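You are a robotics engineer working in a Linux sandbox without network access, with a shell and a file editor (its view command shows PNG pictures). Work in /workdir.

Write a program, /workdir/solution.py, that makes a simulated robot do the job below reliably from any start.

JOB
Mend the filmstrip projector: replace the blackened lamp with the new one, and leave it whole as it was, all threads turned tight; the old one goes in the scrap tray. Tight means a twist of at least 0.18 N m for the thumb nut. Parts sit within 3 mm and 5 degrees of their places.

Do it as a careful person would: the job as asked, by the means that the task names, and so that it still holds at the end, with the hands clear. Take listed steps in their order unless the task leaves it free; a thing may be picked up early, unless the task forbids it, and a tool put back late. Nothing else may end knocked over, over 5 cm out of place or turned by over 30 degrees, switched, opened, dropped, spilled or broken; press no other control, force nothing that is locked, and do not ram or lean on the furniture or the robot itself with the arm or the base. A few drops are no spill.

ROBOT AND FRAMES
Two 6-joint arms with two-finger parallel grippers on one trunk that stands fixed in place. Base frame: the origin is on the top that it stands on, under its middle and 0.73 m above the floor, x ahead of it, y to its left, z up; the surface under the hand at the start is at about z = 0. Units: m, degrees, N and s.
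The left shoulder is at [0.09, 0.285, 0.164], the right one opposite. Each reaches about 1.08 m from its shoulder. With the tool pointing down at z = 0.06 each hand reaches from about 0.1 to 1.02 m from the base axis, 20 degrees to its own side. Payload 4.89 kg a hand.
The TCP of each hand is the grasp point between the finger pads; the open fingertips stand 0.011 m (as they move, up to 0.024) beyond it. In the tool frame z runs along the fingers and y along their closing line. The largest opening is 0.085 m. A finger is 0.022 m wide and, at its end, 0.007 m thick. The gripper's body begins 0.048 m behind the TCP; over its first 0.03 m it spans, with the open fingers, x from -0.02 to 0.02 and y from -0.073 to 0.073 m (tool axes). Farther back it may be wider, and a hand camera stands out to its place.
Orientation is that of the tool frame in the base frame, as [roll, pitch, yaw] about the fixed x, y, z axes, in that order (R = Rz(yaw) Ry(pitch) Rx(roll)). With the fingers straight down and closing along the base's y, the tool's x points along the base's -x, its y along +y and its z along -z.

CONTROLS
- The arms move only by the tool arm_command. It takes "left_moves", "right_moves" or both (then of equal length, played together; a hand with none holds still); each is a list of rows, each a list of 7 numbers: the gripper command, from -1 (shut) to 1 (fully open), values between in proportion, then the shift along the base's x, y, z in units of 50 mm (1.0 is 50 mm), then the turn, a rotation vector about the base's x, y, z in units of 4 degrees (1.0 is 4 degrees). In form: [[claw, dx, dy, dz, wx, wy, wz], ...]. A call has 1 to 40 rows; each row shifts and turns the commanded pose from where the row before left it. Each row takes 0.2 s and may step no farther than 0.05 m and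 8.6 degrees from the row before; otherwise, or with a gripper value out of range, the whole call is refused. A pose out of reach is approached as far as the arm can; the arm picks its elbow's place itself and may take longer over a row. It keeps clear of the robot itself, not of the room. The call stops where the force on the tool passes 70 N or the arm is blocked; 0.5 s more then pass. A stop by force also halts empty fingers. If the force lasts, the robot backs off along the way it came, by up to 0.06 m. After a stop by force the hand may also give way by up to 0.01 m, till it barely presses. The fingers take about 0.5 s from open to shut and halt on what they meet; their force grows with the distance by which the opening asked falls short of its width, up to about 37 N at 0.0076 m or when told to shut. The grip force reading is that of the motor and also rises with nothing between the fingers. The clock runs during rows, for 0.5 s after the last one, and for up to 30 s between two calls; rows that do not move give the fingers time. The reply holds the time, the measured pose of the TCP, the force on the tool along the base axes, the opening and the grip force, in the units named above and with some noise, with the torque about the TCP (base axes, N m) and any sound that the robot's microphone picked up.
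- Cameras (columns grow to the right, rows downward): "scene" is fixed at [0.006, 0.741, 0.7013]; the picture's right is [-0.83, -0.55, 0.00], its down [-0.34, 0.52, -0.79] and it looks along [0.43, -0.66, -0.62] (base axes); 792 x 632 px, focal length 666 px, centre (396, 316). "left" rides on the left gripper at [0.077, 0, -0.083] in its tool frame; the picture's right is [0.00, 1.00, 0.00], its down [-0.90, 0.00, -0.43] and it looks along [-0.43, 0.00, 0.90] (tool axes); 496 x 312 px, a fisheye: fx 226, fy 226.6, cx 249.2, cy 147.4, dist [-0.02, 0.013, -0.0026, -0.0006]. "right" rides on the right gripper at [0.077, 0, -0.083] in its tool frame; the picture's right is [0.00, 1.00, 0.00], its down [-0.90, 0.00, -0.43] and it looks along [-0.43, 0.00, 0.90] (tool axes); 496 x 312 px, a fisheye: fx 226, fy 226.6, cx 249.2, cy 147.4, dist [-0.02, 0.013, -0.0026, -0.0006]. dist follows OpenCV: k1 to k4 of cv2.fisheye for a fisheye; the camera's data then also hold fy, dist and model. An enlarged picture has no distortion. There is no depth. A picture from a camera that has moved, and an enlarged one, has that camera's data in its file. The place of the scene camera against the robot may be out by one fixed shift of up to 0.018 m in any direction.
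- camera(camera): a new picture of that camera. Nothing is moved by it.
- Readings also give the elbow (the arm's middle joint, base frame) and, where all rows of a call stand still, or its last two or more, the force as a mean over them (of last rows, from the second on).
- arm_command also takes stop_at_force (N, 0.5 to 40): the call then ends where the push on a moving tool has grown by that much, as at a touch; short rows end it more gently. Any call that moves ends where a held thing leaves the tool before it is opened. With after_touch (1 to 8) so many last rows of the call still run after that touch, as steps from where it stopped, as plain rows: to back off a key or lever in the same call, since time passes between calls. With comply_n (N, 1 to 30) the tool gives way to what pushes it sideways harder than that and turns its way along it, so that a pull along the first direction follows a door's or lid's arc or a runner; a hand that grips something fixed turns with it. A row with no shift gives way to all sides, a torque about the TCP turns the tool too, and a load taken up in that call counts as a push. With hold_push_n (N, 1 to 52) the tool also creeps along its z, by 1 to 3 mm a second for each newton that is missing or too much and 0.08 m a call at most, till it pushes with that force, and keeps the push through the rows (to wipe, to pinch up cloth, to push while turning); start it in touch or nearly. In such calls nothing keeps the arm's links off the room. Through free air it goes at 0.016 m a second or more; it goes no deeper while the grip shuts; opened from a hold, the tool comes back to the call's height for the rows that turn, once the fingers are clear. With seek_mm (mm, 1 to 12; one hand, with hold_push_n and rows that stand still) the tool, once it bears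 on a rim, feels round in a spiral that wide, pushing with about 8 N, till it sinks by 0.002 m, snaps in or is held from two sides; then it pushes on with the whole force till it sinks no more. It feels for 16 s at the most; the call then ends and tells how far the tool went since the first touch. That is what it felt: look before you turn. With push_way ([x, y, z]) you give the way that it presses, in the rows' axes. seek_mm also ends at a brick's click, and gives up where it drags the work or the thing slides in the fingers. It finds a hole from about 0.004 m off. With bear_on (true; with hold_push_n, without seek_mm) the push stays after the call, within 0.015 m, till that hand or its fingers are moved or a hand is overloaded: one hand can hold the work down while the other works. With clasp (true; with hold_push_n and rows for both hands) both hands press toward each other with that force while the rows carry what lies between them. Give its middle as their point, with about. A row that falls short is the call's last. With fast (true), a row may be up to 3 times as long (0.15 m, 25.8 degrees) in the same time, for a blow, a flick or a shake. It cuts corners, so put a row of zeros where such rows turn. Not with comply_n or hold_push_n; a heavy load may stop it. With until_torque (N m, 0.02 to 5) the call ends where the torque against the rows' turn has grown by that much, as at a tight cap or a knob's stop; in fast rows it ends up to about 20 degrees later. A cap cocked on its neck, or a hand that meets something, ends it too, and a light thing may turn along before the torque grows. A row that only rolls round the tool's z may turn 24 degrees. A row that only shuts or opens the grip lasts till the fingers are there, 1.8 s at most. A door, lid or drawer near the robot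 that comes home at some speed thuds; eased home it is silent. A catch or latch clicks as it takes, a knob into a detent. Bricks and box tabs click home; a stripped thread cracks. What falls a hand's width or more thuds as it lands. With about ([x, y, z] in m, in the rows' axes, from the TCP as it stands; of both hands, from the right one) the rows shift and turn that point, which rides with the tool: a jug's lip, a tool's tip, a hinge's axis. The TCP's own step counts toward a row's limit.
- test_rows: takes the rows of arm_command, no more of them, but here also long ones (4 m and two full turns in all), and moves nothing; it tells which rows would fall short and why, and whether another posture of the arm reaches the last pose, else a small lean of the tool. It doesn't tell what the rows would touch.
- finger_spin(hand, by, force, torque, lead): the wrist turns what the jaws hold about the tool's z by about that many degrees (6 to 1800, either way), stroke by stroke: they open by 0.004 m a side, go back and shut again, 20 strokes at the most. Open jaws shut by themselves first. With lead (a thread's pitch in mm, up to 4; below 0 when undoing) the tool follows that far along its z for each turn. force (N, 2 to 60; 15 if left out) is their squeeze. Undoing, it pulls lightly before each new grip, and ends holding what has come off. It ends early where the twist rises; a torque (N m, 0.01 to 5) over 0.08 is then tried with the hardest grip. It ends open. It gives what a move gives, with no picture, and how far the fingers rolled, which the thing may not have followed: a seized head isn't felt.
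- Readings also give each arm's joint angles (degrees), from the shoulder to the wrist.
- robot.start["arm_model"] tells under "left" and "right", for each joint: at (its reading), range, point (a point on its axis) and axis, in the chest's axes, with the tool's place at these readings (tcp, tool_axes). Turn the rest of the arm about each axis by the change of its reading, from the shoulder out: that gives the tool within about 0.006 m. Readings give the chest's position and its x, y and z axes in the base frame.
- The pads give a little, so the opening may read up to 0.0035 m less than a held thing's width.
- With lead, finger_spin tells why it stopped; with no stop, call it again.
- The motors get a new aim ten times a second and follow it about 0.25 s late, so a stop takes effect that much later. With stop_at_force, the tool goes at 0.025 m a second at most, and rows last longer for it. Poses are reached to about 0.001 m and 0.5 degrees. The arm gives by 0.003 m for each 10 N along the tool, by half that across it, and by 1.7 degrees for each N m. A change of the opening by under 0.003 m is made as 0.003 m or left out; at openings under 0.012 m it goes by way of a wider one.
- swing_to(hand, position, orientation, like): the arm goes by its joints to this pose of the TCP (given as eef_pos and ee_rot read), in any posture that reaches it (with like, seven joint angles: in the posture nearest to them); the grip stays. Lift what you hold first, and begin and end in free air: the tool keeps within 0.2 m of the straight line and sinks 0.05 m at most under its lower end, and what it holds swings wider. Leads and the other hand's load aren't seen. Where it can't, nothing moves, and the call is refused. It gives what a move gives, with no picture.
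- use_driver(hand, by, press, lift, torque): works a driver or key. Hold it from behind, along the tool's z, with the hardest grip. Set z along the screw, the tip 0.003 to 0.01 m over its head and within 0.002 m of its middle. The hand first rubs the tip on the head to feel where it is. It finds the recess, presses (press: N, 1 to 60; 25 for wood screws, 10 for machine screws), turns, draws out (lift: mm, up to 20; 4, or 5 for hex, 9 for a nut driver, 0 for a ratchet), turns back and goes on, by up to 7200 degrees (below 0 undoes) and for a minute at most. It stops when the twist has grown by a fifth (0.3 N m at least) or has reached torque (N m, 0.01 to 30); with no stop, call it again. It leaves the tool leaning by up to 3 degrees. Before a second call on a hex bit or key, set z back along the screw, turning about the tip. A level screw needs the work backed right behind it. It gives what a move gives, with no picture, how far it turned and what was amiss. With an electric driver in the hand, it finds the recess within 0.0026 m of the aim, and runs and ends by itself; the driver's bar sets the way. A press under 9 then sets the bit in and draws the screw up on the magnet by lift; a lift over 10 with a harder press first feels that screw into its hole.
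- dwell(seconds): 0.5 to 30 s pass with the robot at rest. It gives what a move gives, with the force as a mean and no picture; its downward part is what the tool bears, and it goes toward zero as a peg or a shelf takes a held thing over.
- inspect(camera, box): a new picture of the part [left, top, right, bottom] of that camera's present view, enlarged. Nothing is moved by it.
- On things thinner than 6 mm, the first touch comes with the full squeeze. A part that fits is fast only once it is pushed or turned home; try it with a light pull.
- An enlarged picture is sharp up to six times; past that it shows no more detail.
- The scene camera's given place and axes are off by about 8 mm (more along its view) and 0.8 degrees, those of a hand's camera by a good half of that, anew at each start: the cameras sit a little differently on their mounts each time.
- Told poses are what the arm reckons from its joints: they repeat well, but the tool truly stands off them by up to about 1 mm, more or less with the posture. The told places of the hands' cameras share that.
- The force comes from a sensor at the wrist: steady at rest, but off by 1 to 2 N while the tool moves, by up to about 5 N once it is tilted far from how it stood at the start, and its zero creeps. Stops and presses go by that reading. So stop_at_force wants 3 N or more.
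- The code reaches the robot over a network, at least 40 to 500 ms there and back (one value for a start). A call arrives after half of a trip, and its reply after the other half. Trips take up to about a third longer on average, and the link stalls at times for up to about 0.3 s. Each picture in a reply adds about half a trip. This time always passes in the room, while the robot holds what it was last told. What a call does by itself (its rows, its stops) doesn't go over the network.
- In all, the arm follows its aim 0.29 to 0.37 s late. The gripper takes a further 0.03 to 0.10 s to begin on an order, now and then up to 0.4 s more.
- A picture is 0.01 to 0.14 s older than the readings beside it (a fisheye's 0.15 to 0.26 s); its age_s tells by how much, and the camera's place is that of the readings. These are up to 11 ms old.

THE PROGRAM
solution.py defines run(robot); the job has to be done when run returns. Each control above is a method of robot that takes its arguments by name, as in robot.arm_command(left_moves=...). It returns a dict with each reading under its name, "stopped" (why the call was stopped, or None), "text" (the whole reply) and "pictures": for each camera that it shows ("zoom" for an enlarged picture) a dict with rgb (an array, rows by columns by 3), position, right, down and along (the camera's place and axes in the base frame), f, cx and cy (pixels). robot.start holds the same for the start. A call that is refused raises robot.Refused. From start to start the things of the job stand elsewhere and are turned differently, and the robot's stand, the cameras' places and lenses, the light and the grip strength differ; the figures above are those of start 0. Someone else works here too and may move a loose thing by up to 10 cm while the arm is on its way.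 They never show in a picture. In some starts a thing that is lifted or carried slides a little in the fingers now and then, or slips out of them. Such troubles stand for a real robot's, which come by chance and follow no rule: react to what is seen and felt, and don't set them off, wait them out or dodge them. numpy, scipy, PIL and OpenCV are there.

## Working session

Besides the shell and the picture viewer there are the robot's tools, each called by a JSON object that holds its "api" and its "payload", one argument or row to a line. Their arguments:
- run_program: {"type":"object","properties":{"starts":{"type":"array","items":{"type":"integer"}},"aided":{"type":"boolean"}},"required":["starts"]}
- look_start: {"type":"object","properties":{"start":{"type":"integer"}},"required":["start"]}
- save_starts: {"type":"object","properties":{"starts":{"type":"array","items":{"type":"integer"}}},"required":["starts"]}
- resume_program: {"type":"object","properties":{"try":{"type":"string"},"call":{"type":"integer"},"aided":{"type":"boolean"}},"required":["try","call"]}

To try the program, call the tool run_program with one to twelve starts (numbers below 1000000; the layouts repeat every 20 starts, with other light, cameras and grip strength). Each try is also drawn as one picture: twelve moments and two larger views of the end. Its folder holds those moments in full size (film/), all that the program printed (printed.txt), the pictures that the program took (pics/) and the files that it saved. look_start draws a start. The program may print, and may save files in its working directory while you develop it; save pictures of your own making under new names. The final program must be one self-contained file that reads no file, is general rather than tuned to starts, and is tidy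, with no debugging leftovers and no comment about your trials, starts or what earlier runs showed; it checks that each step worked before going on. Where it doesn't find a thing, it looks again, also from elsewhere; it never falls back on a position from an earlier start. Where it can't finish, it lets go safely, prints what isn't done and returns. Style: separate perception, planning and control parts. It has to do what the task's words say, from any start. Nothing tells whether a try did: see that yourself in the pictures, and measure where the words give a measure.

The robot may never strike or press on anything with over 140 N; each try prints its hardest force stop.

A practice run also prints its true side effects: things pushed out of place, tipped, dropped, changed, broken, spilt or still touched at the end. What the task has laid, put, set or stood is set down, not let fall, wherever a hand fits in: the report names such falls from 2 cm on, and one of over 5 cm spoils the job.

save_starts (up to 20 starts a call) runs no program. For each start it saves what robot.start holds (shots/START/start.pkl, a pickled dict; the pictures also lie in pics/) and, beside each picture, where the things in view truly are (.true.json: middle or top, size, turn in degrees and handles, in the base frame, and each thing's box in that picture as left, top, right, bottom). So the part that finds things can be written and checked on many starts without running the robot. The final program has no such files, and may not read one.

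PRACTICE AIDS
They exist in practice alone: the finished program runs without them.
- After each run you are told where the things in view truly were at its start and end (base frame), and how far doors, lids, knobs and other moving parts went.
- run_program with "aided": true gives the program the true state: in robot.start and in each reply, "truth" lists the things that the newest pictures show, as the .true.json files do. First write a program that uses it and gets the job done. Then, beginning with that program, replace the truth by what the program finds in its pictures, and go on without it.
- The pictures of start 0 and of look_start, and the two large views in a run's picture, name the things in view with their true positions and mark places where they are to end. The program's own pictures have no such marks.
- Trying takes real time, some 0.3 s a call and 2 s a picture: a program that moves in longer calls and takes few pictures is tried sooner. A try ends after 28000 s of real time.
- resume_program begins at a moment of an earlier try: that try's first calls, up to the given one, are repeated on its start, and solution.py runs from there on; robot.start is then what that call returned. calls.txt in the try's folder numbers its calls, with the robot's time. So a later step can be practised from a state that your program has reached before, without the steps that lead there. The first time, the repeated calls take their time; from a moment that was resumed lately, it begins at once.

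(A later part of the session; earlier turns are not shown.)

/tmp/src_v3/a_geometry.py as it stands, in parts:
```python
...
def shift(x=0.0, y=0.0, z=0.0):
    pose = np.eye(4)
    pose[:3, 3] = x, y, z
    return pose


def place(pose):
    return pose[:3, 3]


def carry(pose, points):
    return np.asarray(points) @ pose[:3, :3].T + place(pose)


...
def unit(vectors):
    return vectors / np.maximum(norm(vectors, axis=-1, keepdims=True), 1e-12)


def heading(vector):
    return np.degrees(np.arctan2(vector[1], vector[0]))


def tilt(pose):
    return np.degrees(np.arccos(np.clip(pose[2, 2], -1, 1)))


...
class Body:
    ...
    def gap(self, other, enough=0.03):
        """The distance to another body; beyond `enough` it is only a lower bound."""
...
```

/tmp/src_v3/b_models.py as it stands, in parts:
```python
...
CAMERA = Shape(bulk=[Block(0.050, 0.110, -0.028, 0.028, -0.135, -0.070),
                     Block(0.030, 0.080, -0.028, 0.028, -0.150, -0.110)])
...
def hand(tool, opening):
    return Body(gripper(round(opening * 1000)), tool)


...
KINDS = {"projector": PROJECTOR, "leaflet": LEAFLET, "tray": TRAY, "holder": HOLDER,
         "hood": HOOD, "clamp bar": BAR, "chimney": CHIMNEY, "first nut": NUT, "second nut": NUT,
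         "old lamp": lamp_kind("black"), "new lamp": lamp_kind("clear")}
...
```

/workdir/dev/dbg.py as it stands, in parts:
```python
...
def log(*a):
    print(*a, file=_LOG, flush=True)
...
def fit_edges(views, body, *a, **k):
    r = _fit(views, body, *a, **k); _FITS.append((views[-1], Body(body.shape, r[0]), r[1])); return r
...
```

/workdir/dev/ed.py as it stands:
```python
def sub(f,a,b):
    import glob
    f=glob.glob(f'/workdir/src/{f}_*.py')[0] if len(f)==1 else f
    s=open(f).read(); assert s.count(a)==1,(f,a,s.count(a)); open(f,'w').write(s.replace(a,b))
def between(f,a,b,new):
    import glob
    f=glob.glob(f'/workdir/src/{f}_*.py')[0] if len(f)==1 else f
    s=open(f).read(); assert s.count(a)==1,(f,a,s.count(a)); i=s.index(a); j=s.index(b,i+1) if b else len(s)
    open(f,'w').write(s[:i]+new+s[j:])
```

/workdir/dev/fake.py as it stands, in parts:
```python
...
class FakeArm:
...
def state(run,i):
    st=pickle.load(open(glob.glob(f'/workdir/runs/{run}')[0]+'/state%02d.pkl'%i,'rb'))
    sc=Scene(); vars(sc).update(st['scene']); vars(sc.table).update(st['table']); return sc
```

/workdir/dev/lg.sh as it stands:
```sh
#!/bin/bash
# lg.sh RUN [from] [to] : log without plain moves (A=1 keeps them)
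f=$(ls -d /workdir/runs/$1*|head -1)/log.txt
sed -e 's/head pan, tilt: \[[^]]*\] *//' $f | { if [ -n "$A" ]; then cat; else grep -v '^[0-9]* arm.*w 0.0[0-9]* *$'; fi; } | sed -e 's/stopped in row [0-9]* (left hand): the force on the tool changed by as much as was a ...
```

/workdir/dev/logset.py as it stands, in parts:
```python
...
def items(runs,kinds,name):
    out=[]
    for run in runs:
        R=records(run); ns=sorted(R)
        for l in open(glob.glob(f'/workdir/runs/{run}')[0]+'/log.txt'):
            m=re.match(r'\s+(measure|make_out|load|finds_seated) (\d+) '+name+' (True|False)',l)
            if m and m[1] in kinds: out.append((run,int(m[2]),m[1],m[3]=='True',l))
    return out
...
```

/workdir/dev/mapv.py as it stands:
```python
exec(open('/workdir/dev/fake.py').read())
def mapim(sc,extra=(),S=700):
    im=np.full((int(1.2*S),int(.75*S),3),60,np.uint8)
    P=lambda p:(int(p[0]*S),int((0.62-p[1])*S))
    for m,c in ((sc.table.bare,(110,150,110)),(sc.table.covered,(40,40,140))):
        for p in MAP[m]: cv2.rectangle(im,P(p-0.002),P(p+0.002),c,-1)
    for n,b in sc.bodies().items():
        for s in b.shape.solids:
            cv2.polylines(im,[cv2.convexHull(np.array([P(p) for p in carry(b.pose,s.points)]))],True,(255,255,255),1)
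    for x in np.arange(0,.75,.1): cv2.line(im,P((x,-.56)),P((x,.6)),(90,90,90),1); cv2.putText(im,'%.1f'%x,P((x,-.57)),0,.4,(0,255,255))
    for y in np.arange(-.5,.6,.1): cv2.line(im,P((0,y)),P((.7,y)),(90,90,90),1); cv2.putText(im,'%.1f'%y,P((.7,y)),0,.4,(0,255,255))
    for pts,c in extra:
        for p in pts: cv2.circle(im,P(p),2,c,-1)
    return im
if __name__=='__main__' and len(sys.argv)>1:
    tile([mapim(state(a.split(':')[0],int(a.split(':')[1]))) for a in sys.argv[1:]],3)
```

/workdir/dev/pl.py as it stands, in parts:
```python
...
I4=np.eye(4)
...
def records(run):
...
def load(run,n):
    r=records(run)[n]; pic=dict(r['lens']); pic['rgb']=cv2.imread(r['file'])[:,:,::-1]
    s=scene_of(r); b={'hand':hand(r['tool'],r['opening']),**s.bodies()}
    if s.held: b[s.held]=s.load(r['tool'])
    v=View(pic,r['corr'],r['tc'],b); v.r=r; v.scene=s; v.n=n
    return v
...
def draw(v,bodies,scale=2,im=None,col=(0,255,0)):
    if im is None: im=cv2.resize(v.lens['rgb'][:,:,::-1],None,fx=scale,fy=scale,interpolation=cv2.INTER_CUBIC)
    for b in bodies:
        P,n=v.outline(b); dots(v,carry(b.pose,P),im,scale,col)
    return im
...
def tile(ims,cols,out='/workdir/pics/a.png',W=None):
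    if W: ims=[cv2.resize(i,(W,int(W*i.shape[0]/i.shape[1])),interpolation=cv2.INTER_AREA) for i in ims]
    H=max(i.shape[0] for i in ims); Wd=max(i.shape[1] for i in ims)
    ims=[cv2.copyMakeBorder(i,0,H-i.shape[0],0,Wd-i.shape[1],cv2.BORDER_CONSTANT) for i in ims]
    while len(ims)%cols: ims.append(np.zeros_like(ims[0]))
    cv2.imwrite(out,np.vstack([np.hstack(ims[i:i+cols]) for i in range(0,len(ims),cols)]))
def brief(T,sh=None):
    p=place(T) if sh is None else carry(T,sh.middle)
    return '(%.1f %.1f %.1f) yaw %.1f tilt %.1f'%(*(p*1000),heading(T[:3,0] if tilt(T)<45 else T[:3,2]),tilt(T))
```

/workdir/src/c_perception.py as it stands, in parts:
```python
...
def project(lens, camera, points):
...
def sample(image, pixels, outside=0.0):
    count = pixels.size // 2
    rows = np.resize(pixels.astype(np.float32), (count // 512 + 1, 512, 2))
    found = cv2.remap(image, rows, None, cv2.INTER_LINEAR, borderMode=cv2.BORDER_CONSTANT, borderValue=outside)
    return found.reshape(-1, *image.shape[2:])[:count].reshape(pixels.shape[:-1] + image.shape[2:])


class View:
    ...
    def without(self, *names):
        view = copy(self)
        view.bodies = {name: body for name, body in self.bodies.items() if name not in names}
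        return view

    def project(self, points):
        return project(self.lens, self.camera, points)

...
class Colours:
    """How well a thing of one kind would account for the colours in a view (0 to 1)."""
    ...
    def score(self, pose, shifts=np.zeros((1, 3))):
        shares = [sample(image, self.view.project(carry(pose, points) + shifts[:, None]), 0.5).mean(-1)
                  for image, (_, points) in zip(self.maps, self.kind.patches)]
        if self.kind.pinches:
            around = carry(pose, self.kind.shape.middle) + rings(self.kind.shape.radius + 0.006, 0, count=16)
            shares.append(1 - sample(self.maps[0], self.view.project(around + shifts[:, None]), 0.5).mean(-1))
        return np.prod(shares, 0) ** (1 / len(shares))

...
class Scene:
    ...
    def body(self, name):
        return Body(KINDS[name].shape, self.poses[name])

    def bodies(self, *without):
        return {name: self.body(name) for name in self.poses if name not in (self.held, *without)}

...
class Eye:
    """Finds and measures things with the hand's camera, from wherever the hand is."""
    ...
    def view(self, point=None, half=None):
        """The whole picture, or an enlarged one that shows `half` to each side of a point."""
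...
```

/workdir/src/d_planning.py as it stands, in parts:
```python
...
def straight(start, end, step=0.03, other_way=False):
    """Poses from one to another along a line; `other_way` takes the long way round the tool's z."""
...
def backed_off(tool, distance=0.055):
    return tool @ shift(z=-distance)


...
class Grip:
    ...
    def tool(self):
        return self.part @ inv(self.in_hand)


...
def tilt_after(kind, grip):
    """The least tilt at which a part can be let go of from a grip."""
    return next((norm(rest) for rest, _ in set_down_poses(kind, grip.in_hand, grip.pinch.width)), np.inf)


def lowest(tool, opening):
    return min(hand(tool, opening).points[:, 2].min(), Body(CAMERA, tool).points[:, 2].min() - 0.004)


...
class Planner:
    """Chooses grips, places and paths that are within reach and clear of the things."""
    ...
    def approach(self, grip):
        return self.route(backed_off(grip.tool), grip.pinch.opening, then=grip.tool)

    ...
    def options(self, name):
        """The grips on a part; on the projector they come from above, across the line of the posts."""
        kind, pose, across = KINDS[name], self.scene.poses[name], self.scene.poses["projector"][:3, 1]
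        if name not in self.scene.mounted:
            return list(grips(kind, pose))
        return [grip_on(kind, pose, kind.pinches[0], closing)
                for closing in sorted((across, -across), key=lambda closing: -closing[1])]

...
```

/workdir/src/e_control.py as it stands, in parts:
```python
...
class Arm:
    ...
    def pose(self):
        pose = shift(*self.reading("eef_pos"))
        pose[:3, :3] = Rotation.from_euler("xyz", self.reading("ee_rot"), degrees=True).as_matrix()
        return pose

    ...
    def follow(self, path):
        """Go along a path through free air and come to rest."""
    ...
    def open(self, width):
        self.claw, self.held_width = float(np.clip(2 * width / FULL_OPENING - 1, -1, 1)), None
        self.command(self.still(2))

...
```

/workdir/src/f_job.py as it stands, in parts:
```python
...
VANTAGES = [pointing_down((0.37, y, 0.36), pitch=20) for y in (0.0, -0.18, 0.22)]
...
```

{"api": "run_program", "payload": {
  "starts": [0,1,3,4,5,6,9,11,12,13,17,19],
  "aided": true
}}

```text
start 0: the program ran to its end; ended at 1053 s after 436 calls; force stops 0; side effects: none; picture: runs/029_start0/film.png
truly, at the start (base frame, m): filmstrip projector middle [0.33, 0.065, 0.075], turned -90.0 degrees; lamp hood middle [0.33, 0.12, 0.082], turned -90.0 degrees; new lamp middle [0.183, -0.203, 0.013], turned 166.0 degrees; thumb nut middle [0.288, 0.12, 0.141], turned -90.0 degrees; thumb nut middle [0.372, 0.12, 0.141], turned -90.0 degrees; scrap tray top [0.42, -0.152, 0.004], turned -117.0 degrees; projector leaflet middle [0.556, 0.167, 0.133], turned -94.0 degrees; scrap tray middle [0.42, -0.152, 0.011], turned -117.0 degrees; lamp holder middle [0.268, -0.16, 0.011], turned -83.0 degrees
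truly, at the end (base frame, m): filmstrip projector middle [0.33, 0.065, 0.075], turned -90.0 degrees; lamp chimney middle [0.216, 0.143, 0.038], turned -90.0 degrees; brass clamp bar middle [0.353, 0.248, 0.009], turned -90.0 degrees; lamp hood middle [0.385, 0.392, 0.052], turned -90.0 degrees; new lamp middle [0.208, -0.017, 0.031], turned -82.0 degrees; thumb nut middle [0.233, -0.072, 0.007], turned 151.0 degrees; thumb nut middle [0.216, 0.062, 0.007], turned -96.0 degrees; blackened lamp middle [0.421, -0.153, 0.035], turned -90.0 degrees; scrap tray top [0.42, -0.152, 0.004], turned -117.0 degrees; projector leaflet middle [0.556, 0.167, 0.133], turned -94.0 degrees; scrap tray middle [0.42, -0.152, 0.011], turned -117.0 degrees; lamp holder middle [0.268, -0.16, 0.011], turned -83.0 degrees
Trying to stand the new lamp up: the part slipped out of the fingers.
Trying to take the first nut off: the part slipped out of the fingers.
Trying to fit the new lamp: the new lamp could not be seen in place.
Trying to fit the new lamp: the new lamp could not be seen in place.
Trying to fit the new lamp: the new lamp could not be seen in place.
Trying to fit the new lamp: the new lamp could not be seen in place.
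Trying to fit the new lamp: the new lamp could not be seen in place.
Not done: fit the new lamp; fit the chimney; fit the clamp bar; fit the hood; screw the second nut tight; screw the first nut tight; check the work

start 1: the program ran to its end; ended at 1392 s after 535 calls; force stops 0; side effects: none; picture: runs/029_start1/film.png
truly, at the start (base frame, m): filmstrip projector middle [0.33, 0.065, 0.075], turned -90.0 degrees; lamp hood middle [0.33, 0.12, 0.082], turned -90.0 degrees; new lamp middle [0.325, -0.218, 0.023], turned 70.0 degrees; thumb nut middle [0.288, 0.12, 0.141], turned -90.0 degrees; thumb nut middle [0.372, 0.12, 0.141], turned -90.0 degrees; scrap tray top [0.458, -0.215, 0.004], turned -72.0 degrees; projector leaflet middle [0.567, 0.131, 0.133], turned -86.0 degrees; scrap tray middle [0.458, -0.215, 0.011], turned -72.0 degrees
truly, at the end (base frame, m): filmstrip projector middle [0.329, 0.065, 0.075], turned -89.0 degrees; lamp hood middle [0.328, 0.12, 0.082], turned -89.0 degrees; thumb nut middle [0.286, 0.12, 0.141], turned -78.0 degrees; thumb nut middle [0.37, 0.12, 0.141], turned -2.0 degrees; blackened lamp middle [0.458, -0.215, 0.035], turned -90.0 degrees; scrap tray top [0.458, -0.215, 0.004], turned -72.0 degrees; projector leaflet middle [0.567, 0.131, 0.133], turned -86.0 degrees; lamp holder middle [0.304, -0.192, 0.011], turned -110.0 degrees; scrap tray middle [0.458, -0.215, 0.011], turned -72.0 degrees
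Trying to take the second nut off: the part slipped out of the fingers.
Trying to fit the chimney: the part slipped out of the fingers.
Trying to fit the hood: the part slipped out of the fingers.
The lamp is replaced and the projector is whole again.

start 3: the program ran to its end; ended at 925 s after 358 calls; force stops 0; side effects: none; picture: runs/029_start3/film.png
truly, at the start (base frame, m): filmstrip projector middle [0.33, 0.065, 0.075], turned -90.0 degrees; lamp hood middle [0.33, 0.12, 0.082], turned -90.0 degrees; new lamp middle [0.25, -0.127, 0.013], turned -33.0 degrees; thumb nut middle [0.288, 0.12, 0.141], turned -90.0 degrees; thumb nut middle [0.372, 0.12, 0.141], turned -90.0 degrees; scrap tray top [0.435, -0.162, 0.004], turned -91.0 degrees; projector leaflet middle [0.568, 0.138, 0.133], turned -82.0 degrees; scrap tray middle [0.435, -0.162, 0.011], turned -91.0 degrees; lamp holder middle [0.296, -0.216, 0.011], turned -87.0 degrees
truly, at the end (base frame, m): filmstrip projector middle [0.33, 0.065, 0.075], turned -90.0 degrees; lamp chimney middle [0.224, 0.183, 0.038], turned -90.0 degrees; brass clamp bar middle [0.353, 0.248, 0.009], turned -91.0 degrees; lamp hood middle [0.376, 0.391, 0.052], turned -90.0 degrees; new lamp middle [0.246, 0.007, 0.013], turned 25.0 degrees; thumb nut middle [0.217, -0.052, 0.007], turned 160.0 degrees; thumb nut middle [0.192, 0.112, 0.007], turned -51.0 degrees; blackened lamp middle [0.436, -0.163, 0.035], turned -91.0 degrees; scrap tray top [0.435, -0.162, 0.004], turned -91.0 degrees; projector leaflet middle [0.568, 0.138, 0.133], turned -82.0 degrees; scrap tray middle [0.435, -0.162, 0.011], turned -91.0 degrees; lamp holder middle [0.296, -0.216, 0.011], turned -87.0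 degrees
Trying to take the clamp bar off: the part slipped out of the fingers.
Trying to fit the new lamp: the part slipped out of the fingers.
Trying to fit the new lamp: no grip on the new lamp is free and within reach.
Trying to fit the new lamp: no grip on the new lamp is free and within reach.
Trying to fit the new lamp: no grip on the new lamp is free and within reach.
Trying to fit the new lamp: no grip on the new lamp is free and within reach.
Not done: fit the new lamp; fit the chimney; fit the clamp bar; fit the hood; screw the second nut tight; screw the first nut tight; check the work

start 4: the program ran to its end; ended at 953 s after 478 calls; force stops 0; side effects: none; picture: runs/029_start4/film.png
truly, at the start (base frame, m): filmstrip projector middle [0.33, 0.065, 0.075], turned -90.0 degrees; lamp hood middle [0.33, 0.12, 0.082], turned -90.0 degrees; new lamp middle [0.236, -0.184, 0.015], turned -132.0 degrees; thumb nut middle [0.288, 0.12, 0.141], turned -90.0 degrees; thumb nut middle [0.372, 0.12, 0.141], turned -90.0 degrees; scrap tray top [0.418, -0.198, 0.004], turned -89.0 degrees; projector leaflet middle [0.598, 0.039, 0.133], turned -91.0 degrees; scrap tray middle [0.418, -0.198, 0.011], turned -89.0 degrees; lamp holder middle [0.302, -0.198, 0.011], turned -69.0 degrees
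truly, at the end (base frame, m): filmstrip projector middle [0.329, 0.065, 0.075], turned -90.0 degrees; lamp chimney middle [0.216, 0.144, 0.038], turned -94.0 degrees; brass clamp bar middle [0.344, 0.249, 0.009], turned -89.0 degrees; lamp hood middle [0.376, 0.392, 0.052], turned -90.0 degrees; new lamp middle [0.256, -0.096, 0.031], turned -74.0 degrees; thumb nut middle [0.216, -0.008, 0.007], turned -8.0 degrees; thumb nut middle [0.217, 0.064, 0.007], turned -87.0 degrees; blackened lamp middle [0.329, 0.12, 0.074], turned -89.0 degrees; scrap tray top [0.418, -0.198, 0.004], turned -89.0 degrees; projector leaflet middle [0.598, 0.039, 0.133], turned -91.0 degrees; scrap tray middle [0.418, -0.198, 0.011], turned -89.0 degrees; lamp holder middle [0.302, -0.198, 0.011], turned -69.0 degrees
Trying to take the chimney off: the part slipped out of the fingers.
Trying to put the old lamp in the scrap tray: the part slipped out of the fingers.
Trying to put the old lamp in the scrap tray: the old lamp could not be seen in place.
Trying to put the old lamp in the scrap tray: the old lamp could not be seen in place.
Trying to put the old lamp in the scrap tray: the old lamp could not be seen in place.
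Trying to put the old lamp in the scrap tray: the old lamp could not be seen in place.
Not done: put the old lamp in the scrap tray; fit the new lamp; fit the chimney; fit the clamp bar; fit the hood; screw the second nut tight; screw the first nut tight; check the work

start 5: the program ran to its end; ended at 955 s after 441 calls; force stops 0; side effects: none; picture: runs/029_start5/film.png
truly, at the start (base frame, m): filmstrip projector middle [0.33, 0.065, 0.075], turned -90.0 degrees; lamp hood middle [0.33, 0.12, 0.082], turned -90.0 degrees; new lamp middle [0.252, -0.188, 0.023], turned 113.0 degrees; thumb nut middle [0.288, 0.12, 0.141], turned -90.0 degrees; thumb nut middle [0.372, 0.12, 0.141], turned -90.0 degrees; scrap tray top [0.392, -0.207, 0.004], turned -101.0 degrees; projector leaflet middle [0.559, 0.129, 0.133], turned -97.0 degrees; scrap tray middle [0.392, -0.207, 0.011], turned -101.0 degrees; lamp holder middle [0.27, -0.161, 0.011], turned -93.0 degrees
truly, at the end (base frame, m): filmstrip projector middle [0.33, 0.065, 0.075], turned -90.0 degrees; lamp chimney middle [0.329, 0.121, 0.074], turned -90.0 degrees; brass clamp bar middle [0.338, 0.192, 0.009], turned 85.0 degrees; lamp hood middle [0.377, 0.393, 0.052], turned -90.0 degrees; new lamp middle [0.329, 0.12, 0.073], turned 140.0 degrees; thumb nut middle [0.288, -0.08, 0.007], turned -15.0 degrees; thumb nut middle [0.216, 0.056, 0.007], turned -95.0 degrees; blackened lamp middle [0.393, -0.207, 0.035], turned -90.0 degrees; scrap tray top [0.392, -0.207, 0.004], turned -101.0 degrees; projector leaflet middle [0.559, 0.129, 0.133], turned -97.0 degrees; lamp holder middle [0.27, -0.161, 0.011], turned -93.0 degrees; scrap tray middle [0.392, -0.207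, 0.011], turned -101.0 degrees
Trying to take the clamp bar off: the part slipped out of the fingers.
Trying to fit the new lamp: the part slipped out of the fingers.
Trying to fit the chimney: the chimney could not be seen in place.
Trying to fit the clamp bar: no grip on the clamp bar is free and within reach.
Trying to fit the clamp bar: no grip on the clamp bar is free and within reach.
Trying to fit the clamp bar: no grip on the clamp bar is free and within reach.
Trying to fit the clamp bar: no grip on the clamp bar is free and within reach.
Trying to fit the clamp bar: no grip on the clamp bar is free and within reach.
Not done: fit the clamp bar; fit the hood; screw the second nut tight; screw the first nut tight; check the work

start 6: the program ran to its end; ended at 833 s after 449 calls; force stops 0; side effects: pj blown was dropped, not set down; picture: runs/029_start6/film.png
truly, at the start (base frame, m): filmstrip projector middle [0.33, 0.065, 0.075], turned -90.0 degrees; lamp hood middle [0.33, 0.12, 0.082], turned -90.0 degrees; new lamp middle [0.225, -0.22, 0.015], turned -124.0 degrees; thumb nut middle [0.288, 0.12, 0.141], turned -90.0 degrees; thumb nut middle [0.372, 0.12, 0.141], turned -90.0 degrees; scrap tray top [0.439, -0.163, 0.004], turned -77.0 degrees; projector leaflet middle [0.561, 0.155, 0.133], turned -85.0 degrees; scrap tray middle [0.439, -0.163, 0.011], turned -77.0 degrees; lamp holder middle [0.286, -0.206, 0.011], turned -101.0 degrees
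truly, at the end (base frame, m): filmstrip projector middle [0.33, 0.065, 0.075], turned -90.0 degrees; lamp chimney middle [0.241, 0.2, 0.038], turned -90.0 degrees; brass clamp bar middle [0.352, 0.247, 0.009], turned -90.0 degrees; lamp hood middle [0.369, 0.384, 0.052], turned -90.0 degrees; new lamp middle [0.208, -0.048, 0.031], turned 28.0 degrees; thumb nut middle [0.216, 0.056, 0.007], turned -60.0 degrees; thumb nut middle [0.192, 0.119, 0.007], turned -44.0 degrees; blackened lamp middle [0.369, 0.012, 0.061], turned -91.0 degrees; scrap tray top [0.439, -0.163, 0.004], turned -77.0 degrees; projector leaflet middle [0.561, 0.155, 0.133], turned -85.0 degrees; scrap tray middle [0.439, -0.163, 0.011], turned -77.0 degrees; lamp holder middle [0.286, -0.206, 0.011], turned -101.0 degrees
Trying to put the old lamp in the scrap tray: the part slipped out of the fingers.
Trying to put the old lamp in the scrap tray: the old lamp was not found.
Trying to put the old lamp in the scrap tray: the old lamp was not found.
Trying to put the old lamp in the scrap tray: the old lamp was not found.
Trying to put the old lamp in the scrap tray: the old lamp could not be seen in place.
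Not done: put the old lamp in the scrap tray; fit the new lamp; fit the chimney; fit the clamp bar; fit the hood; screw the second nut tight; screw the first nut tight; check the work

start 9: the program ran to its end; ended at 929 s after 455 calls; force stops 0; side effects: none; picture: runs/029_start9/film.png
truly, at the start (base frame, m): filmstrip projector middle [0.33, 0.065, 0.075], turned -90.0 degrees; lamp hood middle [0.33, 0.12, 0.082], turned -90.0 degrees; new lamp middle [0.321, -0.161, 0.023], turned -37.0 degrees; thumb nut middle [0.288, 0.12, 0.141], turned -90.0 degrees; thumb nut middle [0.372, 0.12, 0.141], turned -90.0 degrees; scrap tray top [0.453, -0.178, 0.004], turned -69.0 degrees; scrap tray middle [0.453, -0.178, 0.011], turned -69.0 degrees; projector leaflet middle [0.556, 0.127, 0.133], turned -93.0 degrees; checked cloth middle [0.329, 0.577, 0.022], its own corners [[0.297, 0.488, 0.001], [0.413, 0.552, 0.001], [0.427, 0.58, 0.001], [0.192, 0.629, 0.001]], 28% lying open; lamp holder middle [0.292, -0.186, 0.011], turned -77.0 degrees
truly, at the end (base frame, m): filmstrip projector middle [0.33, 0.065, 0.075], turned -90.0 degrees; lamp chimney middle [0.285, 0.12, 0.112], turned -86.0 degrees; brass clamp bar middle [0.352, 0.247, 0.009], turned -91.0 degrees; lamp hood middle [0.384, 0.391, 0.052], turned -90.0 degrees; new lamp middle [0.263, -0.088, 0.031], turned -59.0 degrees; thumb nut middle [0.216, -0.009, 0.007], turned 122.0 degrees; thumb nut middle [0.215, 0.063, 0.007], turned -94.0 degrees; blackened lamp middle [0.33, 0.12, 0.073], turned -90.0 degrees; scrap tray top [0.453, -0.178, 0.004], turned -69.0 degrees; projector leaflet middle [0.556, 0.127, 0.133], turned -93.0 degrees; scrap tray middle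 [0.453, -0.178, 0.011], turned -69.0 degrees; lamp holder middle [0.292, -0.186, 0.011], turned -77.0 degrees
Trying to take the hood off: the part slipped out of the fingers.
Trying to take the chimney off: the part slipped out of the fingers.
Trying to take the chimney off: the chimney was not found.
Trying to take the chimney off: the chimney was not found.
Trying to take the chimney off: the chimney was not found.
Trying to take the chimney off: the chimney was not found.
Not done: take the chimney off; put the old lamp in the scrap tray; fit the new lamp; fit the chimney; fit the clamp bar; fit the hood; screw the second nut tight; screw the first nut tight; check the work

start 11: the program ran to its end; ended at 782 s after 393 calls; force stops 0; side effects: pj lamp on the floor; pj nut1 is still touched; picture: runs/029_start11/film.png
truly, at the start (base frame, m): filmstrip projector middle [0.33, 0.065, 0.075], turned -90.0 degrees; lamp hood middle [0.33, 0.12, 0.082], turned -90.0 degrees; new lamp middle [0.329, -0.188, 0.022], turned 171.0 degrees; thumb nut middle [0.288, 0.12, 0.141], turned -90.0 degrees; thumb nut middle [0.372, 0.12, 0.141], turned -90.0 degrees; scrap tray top [0.423, -0.194, 0.004], turned -75.0 degrees; projector leaflet middle [0.581, 0.118, 0.133], turned -95.0 degrees; scrap tray middle [0.423, -0.194, 0.011], turned -75.0 degrees
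truly, at the end (base frame, m): filmstrip projector middle [0.33, 0.065, 0.075], turned -90.0 degrees; lamp hood middle [0.33, 0.12, 0.082], turned -90.0 degrees; thumb nut middle [0.223, -0.038, 0.007], turned 14.0 degrees; thumb nut middle [0.362, -0.001, 0.34], turned -89.0 degrees; scrap tray top [0.423, -0.194, 0.004], turned -75.0 degrees; projector leaflet middle [0.581, 0.118, 0.133], turned -95.0 degrees; scrap tray middle [0.423, -0.194, 0.011], turned -75.0 degrees; lamp holder middle [0.29, -0.193, 0.011], turned -108.0 degrees
Trying to take the first nut off: the part slipped out of the fingers.
Trying to take the first nut off: the new lamp was not found.
Trying to take the second nut off: the new lamp could not be seen in place.
Trying to take the second nut off: the new lamp was not found.
Trying to take the second nut off: the new lamp could not be seen in place.
Trying to take the second nut off: the new lamp was not found.
Trying to take the second nut off: the new lamp was not found.
While stopping: the new lamp could not be seen in place.
Not done: take the second nut off; take the hood off; take the clamp bar off; take the chimney off; put the old lamp in the scrap tray; fit the new lamp; fit the chimney; fit the clamp bar; fit the hood; screw the second nut tight; screw the first nut tight; check the work

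start 12: the program ran to its end; ended at 855 s after 411 calls; force stops 0; side effects: none; picture: runs/029_start12/film.png
truly, at the start (base frame, m): filmstrip projector middle [0.33, 0.065, 0.075], turned -90.0 degrees; lamp hood middle [0.33, 0.12, 0.082], turned -90.0 degrees; new lamp middle [0.279, -0.2, 0.023], turned 50.0 degrees; thumb nut middle [0.288, 0.12, 0.141], turned -90.0 degrees; thumb nut middle [0.372, 0.12, 0.141], turned -90.0 degrees; scrap tray top [0.446, -0.197, 0.004], turned -107.0 degrees; projector leaflet middle [0.575, 0.098, 0.133], turned -89.0 degrees; scrap tray middle [0.446, -0.197, 0.011], turned -107.0 degrees
truly, at the end (base frame, m): filmstrip projector middle [0.33, 0.065, 0.075], turned -90.0 degrees; lamp chimney middle [0.329, 0.116, 0.075], turned -86.0 degrees; brass clamp bar middle [0.329, 0.12, 0.122], turned -90.0 degrees; lamp hood middle [0.356, 0.214, 0.044], turned -91.0 degrees; new lamp middle [0.209, -0.024, 0.031], turned 116.0 degrees; thumb nut middle [0.216, 0.08, 0.007], turned 70.0 degrees; thumb nut middle [0.168, 0.128, 0.007], turned 33.0 degrees; blackened lamp middle [0.33, 0.12, 0.073], turned -90.0 degrees; scrap tray top [0.446, -0.197, 0.004], turned -107.0 degrees; projector leaflet middle [0.575, 0.098, 0.133], turned -89.0 degrees; lamp holder middle [0.268, -0.165, 0.011], turned -115.0 degrees; scrap tray middle [0.446, -0.197, 0.011], turned -107.0 degrees
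Trying to take the hood off: the part slipped out of the fingers.
Trying to take the hood off: the hood was not found.
Trying to take the hood off: the hood was not found.
Trying to take the hood off: the hood was not found.
Trying to take the hood off: the hood was not found.
Not done: take the hood off; take the clamp bar off; take the chimney off; put the old lamp in the scrap tray; fit the new lamp; fit the chimney; fit the clamp bar; fit the hood; screw the second nut tight; screw the first nut tight; check the work

start 13: the program ran to its end; ended at 1045 s after 549 calls; force stops 0; side effects: tray cloth was pushed out of place; picture: runs/029_start13/film.png
truly, at the start (base frame, m): filmstrip projector middle [0.33, 0.065, 0.075], turned -90.0 degrees; lamp hood middle [0.33, 0.12, 0.082], turned -90.0 degrees; new lamp middle [0.286, -0.163, 0.017], turned 76.0 degrees; thumb nut middle [0.288, 0.12, 0.141], turned -90.0 degrees; thumb nut middle [0.372, 0.12, 0.141], turned -90.0 degrees; scrap tray top [0.45, -0.205, 0.004], turned -118.0 degrees; scrap tray middle [0.45, -0.205, 0.011], turned -118.0 degrees; projector leaflet middle [0.6, 0.105, 0.133], turned -90.0 degrees
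truly, at the end (base frame, m): filmstrip projector middle [0.329, 0.065, 0.075], turned -90.0 degrees; lamp chimney middle [0.329, 0.119, 0.074], turned -89.0 degrees; brass clamp bar middle [0.328, 0.12, 0.12], turned -89.0 degrees; lamp hood middle [0.335, 0.537, 0.038], turned 115.0 degrees; new lamp middle [0.329, 0.12, 0.073], turned -64.0 degrees; thumb nut middle [0.216, -0.008, 0.007], turned -16.0 degrees; thumb nut middle [0.191, 0.096, 0.007], turned -61.0 degrees; blackened lamp middle [0.45, -0.206, 0.035], turned -90.0 degrees; scrap tray top [0.45, -0.205, 0.004], turned -118.0 degrees; projector leaflet middle [0.6, 0.105, 0.133], turned -90.0 degrees; scrap tray middle [0.45, -0.205, 0.011], turned -118.0 degrees; lamp holder middle [0.256, -0.214, 0.011], turned -106.0 degrees
Trying to stand the new lamp up: the new lamp could not be seen in place.
Trying to stand the new lamp up: the part slipped out of the fingers.
Trying to fit the hood: the part slipped out of the fingers.
Trying to fit the hood: the hood was not found.
Trying to fit the hood: the hood was not found.
Trying to fit the hood: the hood was not found.
Trying to fit the hood: the hood was not found.
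Not done: fit the hood; screw the second nut tight; screw the first nut tight; check the work

start 17: the program ran to its end; ended at 1186 s after 553 calls; force stops 0; side effects: pj nut1 on the floor; picture: runs/029_start17/film.png
truly, at the start (base frame, m): filmstrip projector middle [0.33, 0.065, 0.075], turned -90.0 degrees; lamp hood middle [0.33, 0.12, 0.082], turned -90.0 degrees; new lamp middle [0.27, -0.204, 0.023], turned -55.0 degrees; thumb nut middle [0.288, 0.12, 0.141], turned -90.0 degrees; thumb nut middle [0.372, 0.12, 0.141], turned -90.0 degrees; scrap tray top [0.421, -0.207, 0.004], turned -84.0 degrees; projector leaflet middle [0.59, 0.058, 0.133], turned -91.0 degrees; scrap tray middle [0.421, -0.207, 0.011], turned -84.0 degrees; lamp holder middle [0.295, -0.18, 0.011], turned -119.0 degrees
truly, at the end (base frame, m): filmstrip projector middle [0.33, 0.065, 0.075], turned -90.0 degrees; lamp hood middle [0.329, 0.12, 0.082], turned -90.0 degrees; thumb nut middle [0.297, -0.08, 0.007], turned -15.0 degrees; blackened lamp middle [0.421, -0.207, 0.035], turned -90.0 degrees; scrap tray top [0.421, -0.207, 0.004], turned -84.0 degrees; projector leaflet middle [0.59, 0.058, 0.133], turned -91.0 degrees; lamp holder middle [0.295, -0.18, 0.011], turned -119.0 degrees; scrap tray middle [0.421, -0.207, 0.011], turned -84.0 degrees
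Trying to take the clamp bar off: the part slipped out of the fingers.
Trying to screw the second nut tight: the part slipped out of the fingers.
Trying to screw the second nut tight: the second nut was not found.
Trying to screw the second nut tight: the second nut was not found.
Trying to screw the second nut tight: the second nut was not found.
Trying to screw the second nut tight: the second nut was not found.
Not done: screw the second nut tight; screw the first nut tight; check the work

start 19: the program ran to its end; ended at 753 s after 293 calls; force stops 0; side effects: pj blown was dropped, not set down; picture: runs/029_start19/film.png
truly, at the start (base frame, m): filmstrip projector middle [0.33, 0.065, 0.075], turned -90.0 degrees; lamp hood middle [0.33, 0.12, 0.082], turned -90.0 degrees; new lamp middle [0.294, -0.142, 0.023], turned -71.0 degrees; thumb nut middle [0.288, 0.12, 0.141], turned -90.0 degrees; thumb nut middle [0.372, 0.12, 0.141], turned -90.0 degrees; scrap tray top [0.435, -0.16, 0.004], turned -77.0 degrees; projector leaflet middle [0.582, 0.144, 0.133], turned -96.0 degrees; scrap tray middle [0.435, -0.16, 0.011], turned -77.0 degrees; lamp holder middle [0.3, -0.182, 0.011], turned -114.0 degrees
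truly, at the end (base frame, m): filmstrip projector middle [0.33, 0.065, 0.075], turned -90.0 degrees; lamp chimney middle [0.224, 0.184, 0.038], turned -90.0 degrees; brass clamp bar middle [0.352, 0.248, 0.009], turned -90.0 degrees; lamp hood middle [0.376, 0.392, 0.052], turned -90.0 degrees; new lamp middle [0.208, -0.04, 0.031], turned -20.0 degrees; thumb nut middle [0.216, 0.064, 0.007], turned 114.0 degrees; thumb nut middle [0.176, 0.12, 0.007], turned -6.0 degrees; blackened lamp middle [0.333, -0.057, 0.013], turned 120.0 degrees; scrap tray top [0.435, -0.16, 0.004], turned -77.0 degrees; projector leaflet middle [0.582, 0.144, 0.133], turned -96.0 degrees; scrap tray middle [0.435, -0.16, 0.011], turned -77.0 degrees; lamp holder middle [0.3, -0.182, 0.011], turned -114.0 degrees
Trying to put the old lamp in the scrap tray: the part slipped out of the fingers.
Trying to put the old lamp in the scrap tray: no grip on the old lamp is free and within reach.
Trying to put the old lamp in the scrap tray: no grip on the old lamp is free and within reach.
Trying to put the old lamp in the scrap tray: no grip on the old lamp is free and within reach.
Trying to put the old lamp in the scrap tray: no grip on the old lamp is free and within reach.
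Not done: put the old lamp in the scrap tray; fit the new lamp; fit the chimney; fit the clamp bar; fit the hood; screw the second nut tight; screw the first nut tight; check the work
```

```bash
cd /workdir
for s in runs/029*; do echo -n "$s nat:$(( $(grep -c 'FAIL Dropped' $s/log.txt) - $(grep -c INJECT $s/log.txt) )) "; done; echo
W=200 dev/lg.sh 029_start0 | awk '/== 11 /,0' | head -16; echo; W=200 dev/lg.sh 029_start4 | awk '/== 10 /,0' | head -30 | tail -22
```

```text
runs/029_start0 nat:0 runs/029_start1 nat:0 runs/029_start11 nat:0 runs/029_start12 nat:0 runs/029_start13 nat:0 runs/029_start17 nat:0 runs/029_start19 nat:0 runs/029_start3 nat:0 runs/029_start4 nat:0 runs/029_start5 nat:0 runs/029_start6 nat:0 runs/029_start9 nat:0 
== 11 fit the new lamp after call 365 cpu 25
   measure 368 projector True sup 0.40 (334.8 122.9 -0.3) yaw 0.5 tilt 0.1 moved [ 5.2  1.7 -0. ] ERR [ 5.1  2.9 -0.3] -90.0 tilt 0 0.2s
   make_out 369 new lamp False [(0,0.68),(0,0.68),(90,0.12),(90,0.12),(0,0.67),(0,0.68)]  0.2s
   make_out 372 new lamp False [(0,0.7),(0,0.68),(0,0.69),(0,0.68)]  0.2s
!! FAIL Lost the new lamp could not be seen in place ['install','take_upright','take','reach_for','examine']
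   measure 377 second nut True sup 0.77 (216.1 64.5 0.0) yaw -5.2 tilt 0.2 moved [0.4 0.9 0. ] ERR [0.2 2.5 0. ] -96.0 tilt 0 0.0s
   find new lamp True [(381,0,0.57),(381,90,0.14)] ('(208.3 -15.6 -1.6) yaw -0.0 tilt 0.1','ERR [ 0.2  1.4 -1.6] -82.0 tilt 0') 0.3s
   make_out 384 new lamp False [(0,0.68),(0,0.68),(0,0.68),(0,0.69),(90,0.18),(90,0.17)]  0.2s
   make_out 387 new lamp False [(0,0.7),(0,0.7),(0,0.7),(0,0.7),(90,0.17),(92,0.17)]  0.2s
!! FAIL Lost the new lamp could not be seen in place ['install','take_upright','take','reach_for','examine']
   measure 392 second nut True sup 0.79 (216.0 64.1 0.0) yaw -6.2 tilt 0.2 moved [-0.1 -0.4  0. ] ERR [0.  2.1 0. ] -96.0 tilt 0 0.0s
   find new lamp True [(396,0,0.58),(396,90,0.15)] ('(208.2 -15.6 -1.7) yaw 0.0 tilt 0.1','ERR [ 0.1  1.4 -1.7] -82.0 tilt 0') 0.3s
   make_out 399 new lamp False [(0,0.67),(0,0.68),(90,0.13),(89,0.12),(0,0.67),(0,0.68)]  0.2s
   make_out 402 new lamp False [(0,0.69),(0,0.7)]  0.1s
!! FAIL Lost the new lamp could not be seen in place ['install','take_upright','take','reach_for','examine']
   measure 407 second nut True sup 0.77 (216.0 64.3 0.0) yaw -8.7 tilt 0.2 moved [-0.   0.2  0. ] ERR [0.  2.3 0. ] -96.0 tilt 0 0.0s

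   finds_seated 310 old lamp False [(0,0.66),(0,0.65),(1,0.3),(1,0.32)]  0.1s
   measure 313 projector True sup 0.64 (328.6 120.6 -0.3) yaw 0.6 tilt 0.1 moved [0.  0.6 0.2] ERR [ 0.1  0.6 -0.3] -90.0 tilt 0 0.4s
   finds_seated 314 old lamp False [(1,0.67),(1,0.67),(1,0.66),(2,0.33)]  0.1s
   find old lamp False [(318,90,0.17),(318,0,0.29),(319,90,0.14),(319,0,0.36),(319,90,0.2),(319,0,0.2),(319,90,0.18),(319,0,0.32),(320,90,0.26),(320,0,0.23),(321,90,0.13),(321,0,0.27)]  1.6s
   find old lamp False [(322,90,0.13),(322,0,0.2),(323,90,0.19),(323,0,0.32),(324,90,0.15),(324,0,0.37),(324,90,0.2),(324,0,0.43),(324,90,0.16),(324,0,0.32)]  1.7s
   find old lamp True [(329,90,0.35),(329,0,0.19),(330,90,0.47),(330,90,0.09),(330,0,0.18),(331,90,0.11),(331,0,0.46)] ('(423.0 66.2 100.9) yaw 0.1 tilt 0.0','ERR [ 94.  -53.8  57.9] -89.0 tilt 0') 1.
   measure 334 projector True sup 0.71 (328.0 120.4 -0.3) yaw 0.5 tilt 0.1 moved [-0.6 -0.1  0.1] ERR [-0.6  0.5 -0.2] -90.0 tilt 0 0.5s
   make_out 335 old lamp False [(0,0.07),(2,0.09)]  0.1s
   measure 338 projector True sup 0.62 (327.8 119.8 -0.2) yaw 0.5 tilt 0.1 moved [-0.3 -0.7  0. ] ERR [-0.6 -0.2 -0.2] -90.0 tilt 0 0.4s
   make_out 339 old lamp False [(0,0.06),(5,0.14)]  0.1s
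!! FAIL Lost the old lamp could not be seen in place ['scrap','take','reach_for','examine']
   find old lamp False [(347,90,0.14),(347,0,0.4),(347,0,0.4),(347,0,0.33),(347,90,0.12),(348,0,0.31),(348,90,0.11),(349,90,0.0),(349,90,0.14),(349,0,0.13),(350,0,0.43),(350,90,0.16)]  1.6s
   find old lamp False [(351,90,0.07),(352,90,0.16),(354,90,0.15),(354,0,0.14),(354,0,0.32),(354,0,0.44),(354,90,0.11)]  1.7s
   find old lamp False [(358,90,0.18),(358,0,0.15),(359,90,0.56),(359,90,0.1),(359,0,0.22),(360,90,0.14),(360,0,0.24),(360,90,0.14),(360,0,0.26),(360,0,0.22),(360,90,0.23),(361,0,0.24)]  1.6s
   find old lamp False [(362,90,0.2),(362,0,0.2),(363,90,0.09),(363,90,0.18),(363,0,0.13),(364,90,0.09),(364,0,0.07),(365,90,0.26),(365,0,0.24),(365,90,0.16),(365,0,0.26),(365,0,0.25),(365,90,0.22)]  
   find old lamp True [(369,90,0.13),(369,0,0.52),(369,90,0.12),(369,90,0.12),(369,0,0.24),(369,90,0.15),(369,0,0.22)] ('(327.7 117.5 49.1) yaw -2.2 tilt 0.0','ERR [-1.3 -2.5  6.1] -89.0 tilt 0') 0.9s
   measure 372 projector True sup 0.66 (328.2 120.4 -0.1) yaw 0.6 tilt 0.0 moved [0.4 0.6 0.1] ERR [-0.2  0.4 -0.1] -90.0 tilt 0 0.4s
   make_out 373 old lamp False [(0,0.7),(0,0.73),(90,0.15),(100,0.17),(0,0.64),(1,0.69)]  0.4s
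   measure 376 projector True sup 0.66 (328.4 119.9 0.0) yaw 0.5 tilt 0.1 moved [ 0.3 -0.4  0.1] ERR [ 0.  -0.   0.1] -90.0 tilt 0 0.4s
   make_out 377 old lamp False [(0,0.51),(2,0.57),(90,0.19),(88,0.2),(0,0.25),(4,0.38)]  0.4s
!! FAIL Lost the old lamp could not be seen in place ['scrap','take','reach_for','examine']
   measure 382 chimney True sup 0.82 (214.4 144.1 -0.0) yaw -0.3 tilt 0.2 moved [-1.2  0.5 -0. ] ERR [-1.5  0.2 -0. ] -94.0 tilt 0 0.1s
```

```bash
cd /workdir && cat > /tmp/t20.py <<'EOF'
exec(open('/workdir/dev/pl.py').read())
ims=[]
for run,n,name,T in (('029_start0',369,'new lamp',shift(.2083,-.016,0)),('029_start0',372,'new lamp',shift(.2083,-.016,0)),('029_start4',310,'old lamp',shift(.3286,.1205,.043)),('029_start4',314,'old lamp',shift(.3286,.1205,.043))):
    v=load(run,n).without(name); k=KINDS[name]
    T,s=fit_edges([v],Body(k.shape,T),Eye.RAISED,I4); c=Colours(v,k)
    sh=[sample(im,v.project(carry(T,p)),.5).mean() for im,(_,p) in zip(c.maps,k.patches)]
    print(run,n,'sup %.2f'%s,'col %.2f'%c.score(T)[0],np.round(sh,2),'tc',v.table_colour)
    for _,p in k.patches: print('    rbv',np.round(np.median(sample(v.colour,v.project(carry(T,p)))-v.table_colour,0),2))
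    ims.append(cv2.resize(v.lens['rgb'][:,:,::-1],(380,380)))
    ims.append(cv2.resize((np.dstack([c.maps[0],c.maps[1],0*c.maps[0]])*255).astype(np.uint8),(380,380)))
tile(ims,4)
EOF
python /tmp/t20.py
```

```text
029_start0 369 sup 0.67 col 0.01 [0.93 0.  ] tc [-0.0523 -0.1574  4.8889]
    rbv [ 0.08  0.08 -0.  ]
    rbv [ 0.08  0.04 -0.29]
029_start0 372 sup 0.68 col 0.00 [0.91 0.  ] tc [-0.0523 -0.1574  4.8889]
    rbv [ 0.08  0.09 -0.07]
    rbv [ 0.07  0.03 -0.55]
029_start4 310 sup 0.66 col 0.37 [0.87 0.12] tc [ 0.0586 -0.2477  4.633 ]
    rbv [ 0.19  0.02 -0.81]
    rbv [ 0.17  0.   -0.86]
029_start4 314 sup 0.69 col 0.37 [0.89 0.12] tc [ 0.0586 -0.2477  4.633 ]
    rbv [ 0.16  0.05 -1.26]
    rbv [ 0.14  0.03 -1.64]
```

View /workdir/pics/a.png

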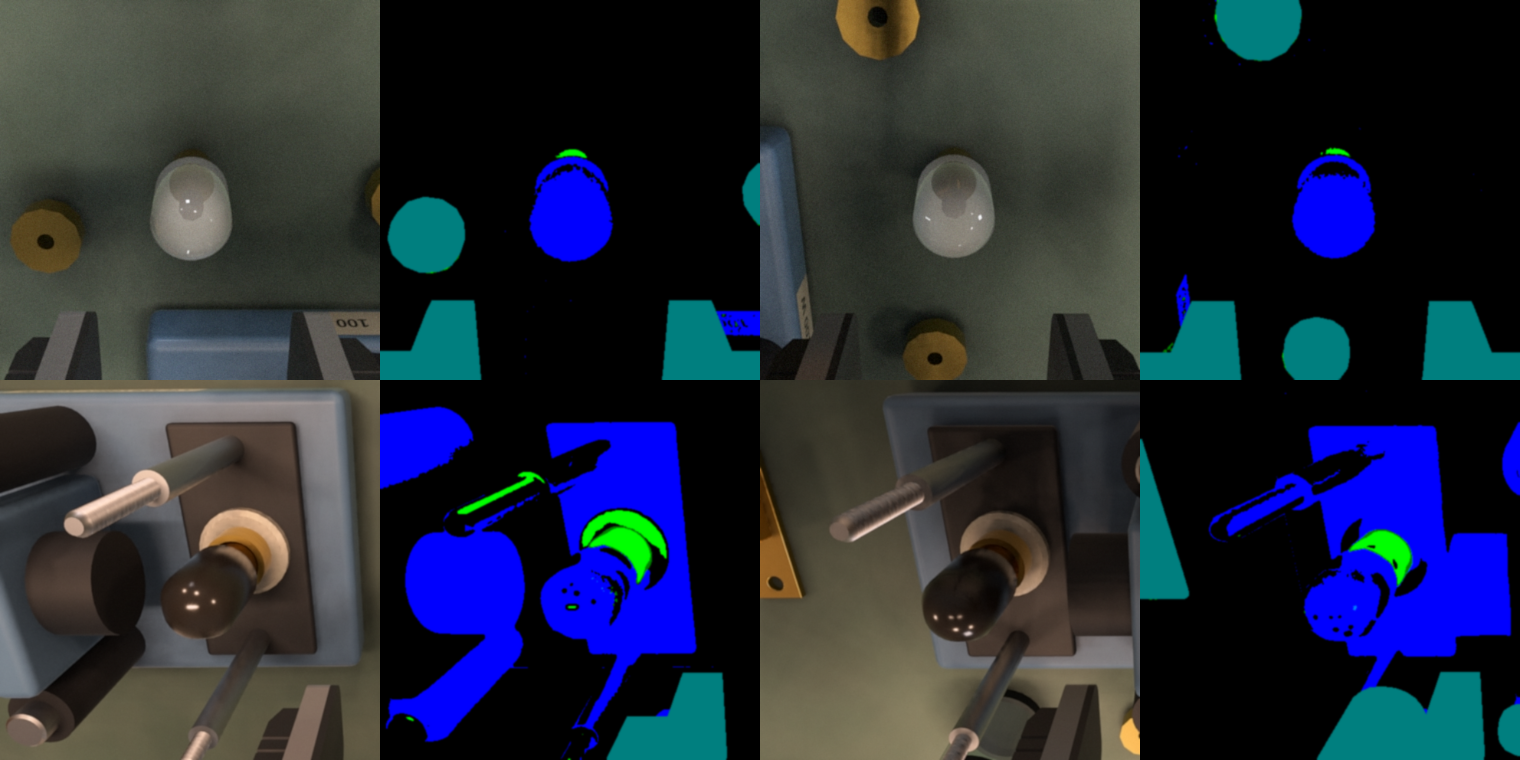

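```bash
cd /workdir && cat > /tmp/e6.py <<'EOF'
exec(open('dev/ed.py').read())
sub('c', """        if self.kind.pinches:
            around""", """        if self.kind.pinches:
            end_on = unit(self.view.eye - place(pose) - shifts) @ pose[:3, 2] > 0.7  # its top then hides the rest
            shares = [np.where(end_on, shares[0], share) for share in shares]
            around""")
EOF
python /tmp/e6.py; cat > /tmp/t21.py <<'EOF'
exec(open('/workdir/dev/mapv.py').read().split("if __name__")[0])
ims=[]
for run,name,st in (('029_start3','new lamp',11),('029_start5','clamp bar',13),('029_start19','old lamp',10)):
    R=records(run); n=max(R); r=R[n]; sc=state(run,st); sc.poses=dict(r['poses']); sc.mounted=r['mounted']
    arm=FakeArm(int(run.split('start')[1])); arm.follow(straight(arm.pose,VANTAGES[0])); pl=Planner(arm,sc)
    print(run,brief(sc.poses[name],KINDS[name].shape),[ (t['centre'],t.get('yaw'),t.get('tilt')) for t in r['truth'] if name.split()[-1] in t['name']])
    out=[]
    for g in pl.options(name):
        gaps={k:min(m.gap(b) for back in (0,.025,.055) for m in (hand(backed_off(g.tool,back),g.pinch.opening),Body(CAMERA,backed_off(g.tool,back)))) for k,b in sc.bodies(name).items()}
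        k=min(gaps,key=gaps.get); out.append((round(gaps[k]*1000,1),k,g.pinch.width,round(heading(g.tool[:3,1])),round(180-tilt(g.tool)),tilt_after(KINDS[name],g),round(1000*lowest(g.tool,g.pinch.width),1),pl.approach(g) is not None))
    for o in sorted(out)[::-1][:4]: print('  ',o)
    ns=[k for k in R if 'dist' not in R[k]['lens']]; 
    ls=[l for l in open(r['dir']+'/log.txt') if 'make_out' in l and name in l][-2:]
    for l in ls:
        v=load(run,int(l.split()[1])); ims.append(cv2.resize(draw(v.without(name),[sc.body(name)]),(400,400)))
tile(ims,6,W=270)
EOF
python /tmp/t21.py
```

```text
029_start3 (245.6 7.8 12.3) yaw -64.9 tilt 90.0 [([0.224, 0.183, 0.038], -90.0, 0), ([0.353, 0.248, 0.009], -91.0, 0), ([0.376, 0.391, 0.052], -90.0, 0), ([0.246, 0.007, 0.013], 25.0, 90), ([0.436, -0.163, 0.035], -91.0, 0), ([0.296, -0.216, 0.011], -87.0, 0)]
   (np.float64(2.0), 'projector', 0.062, -65, 58, np.float64(90.0), np.float64(4.3), True)
   (np.float64(0.8), 'projector', 0.062, -65, 50, np.float64(90.0), np.float64(4.3), True)
   (np.float64(-0.2), 'projector', 0.062, -65, 58, np.float64(90.0), np.float64(4.3), True)
   (np.float64(-0.7), 'projector', 0.062, -65, 50, np.float64(90.0), np.float64(4.3), True)
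029_start5 (338.4 192.7 7.5) yaw -95.6 tilt 106.8 [([0.338, 0.192, 0.009], 85.0, 107)]
   (np.float64(-23.9), 'projector', 0.0356, 174, 20, np.float64(35.0), np.float64(-0.8), False)
   (np.float64(-23.9), 'projector', 0.0356, -6, 20, np.float64(107.0), np.float64(-0.8), False)
   (np.float64(-25.3), 'chimney', 0.0356, 174, 32, np.float64(35.0), np.float64(-0.8), False)
   (np.float64(-37.4), 'projector', 0.0356, -6, 58, np.float64(35.0), np.float64(-0.8), False)
029_start19 (332.2 -56.8 13.3) yaw 30.6 tilt 90.0 [([0.224, 0.184, 0.038], -90.0, 0), ([0.352, 0.248, 0.009], -90.0, 0), ([0.376, 0.392, 0.052], -90.0, 0), ([0.208, -0.04, 0.031], -20.0, 0), ([0.333, -0.057, 0.013], 120.0, 90), ([0.3, -0.182, 0.011], -114.0, 0)]
   (np.float64(-0.8), 'projector', 0.062, 31, 58, np.float64(90.0), np.float64(5.3), False)
   (np.float64(-2.0), 'projector', 0.062, 31, 58, np.float64(90.0), np.float64(5.3), False)
   (np.float64(-2.0), 'projector', 0.062, 31, 50, np.float64(90.0), np.float64(5.3), False)
   (np.float64(-3.1), 'projector', 0.062, 31, 50, np.float64(90.0), np.float64(5.3), False)
```

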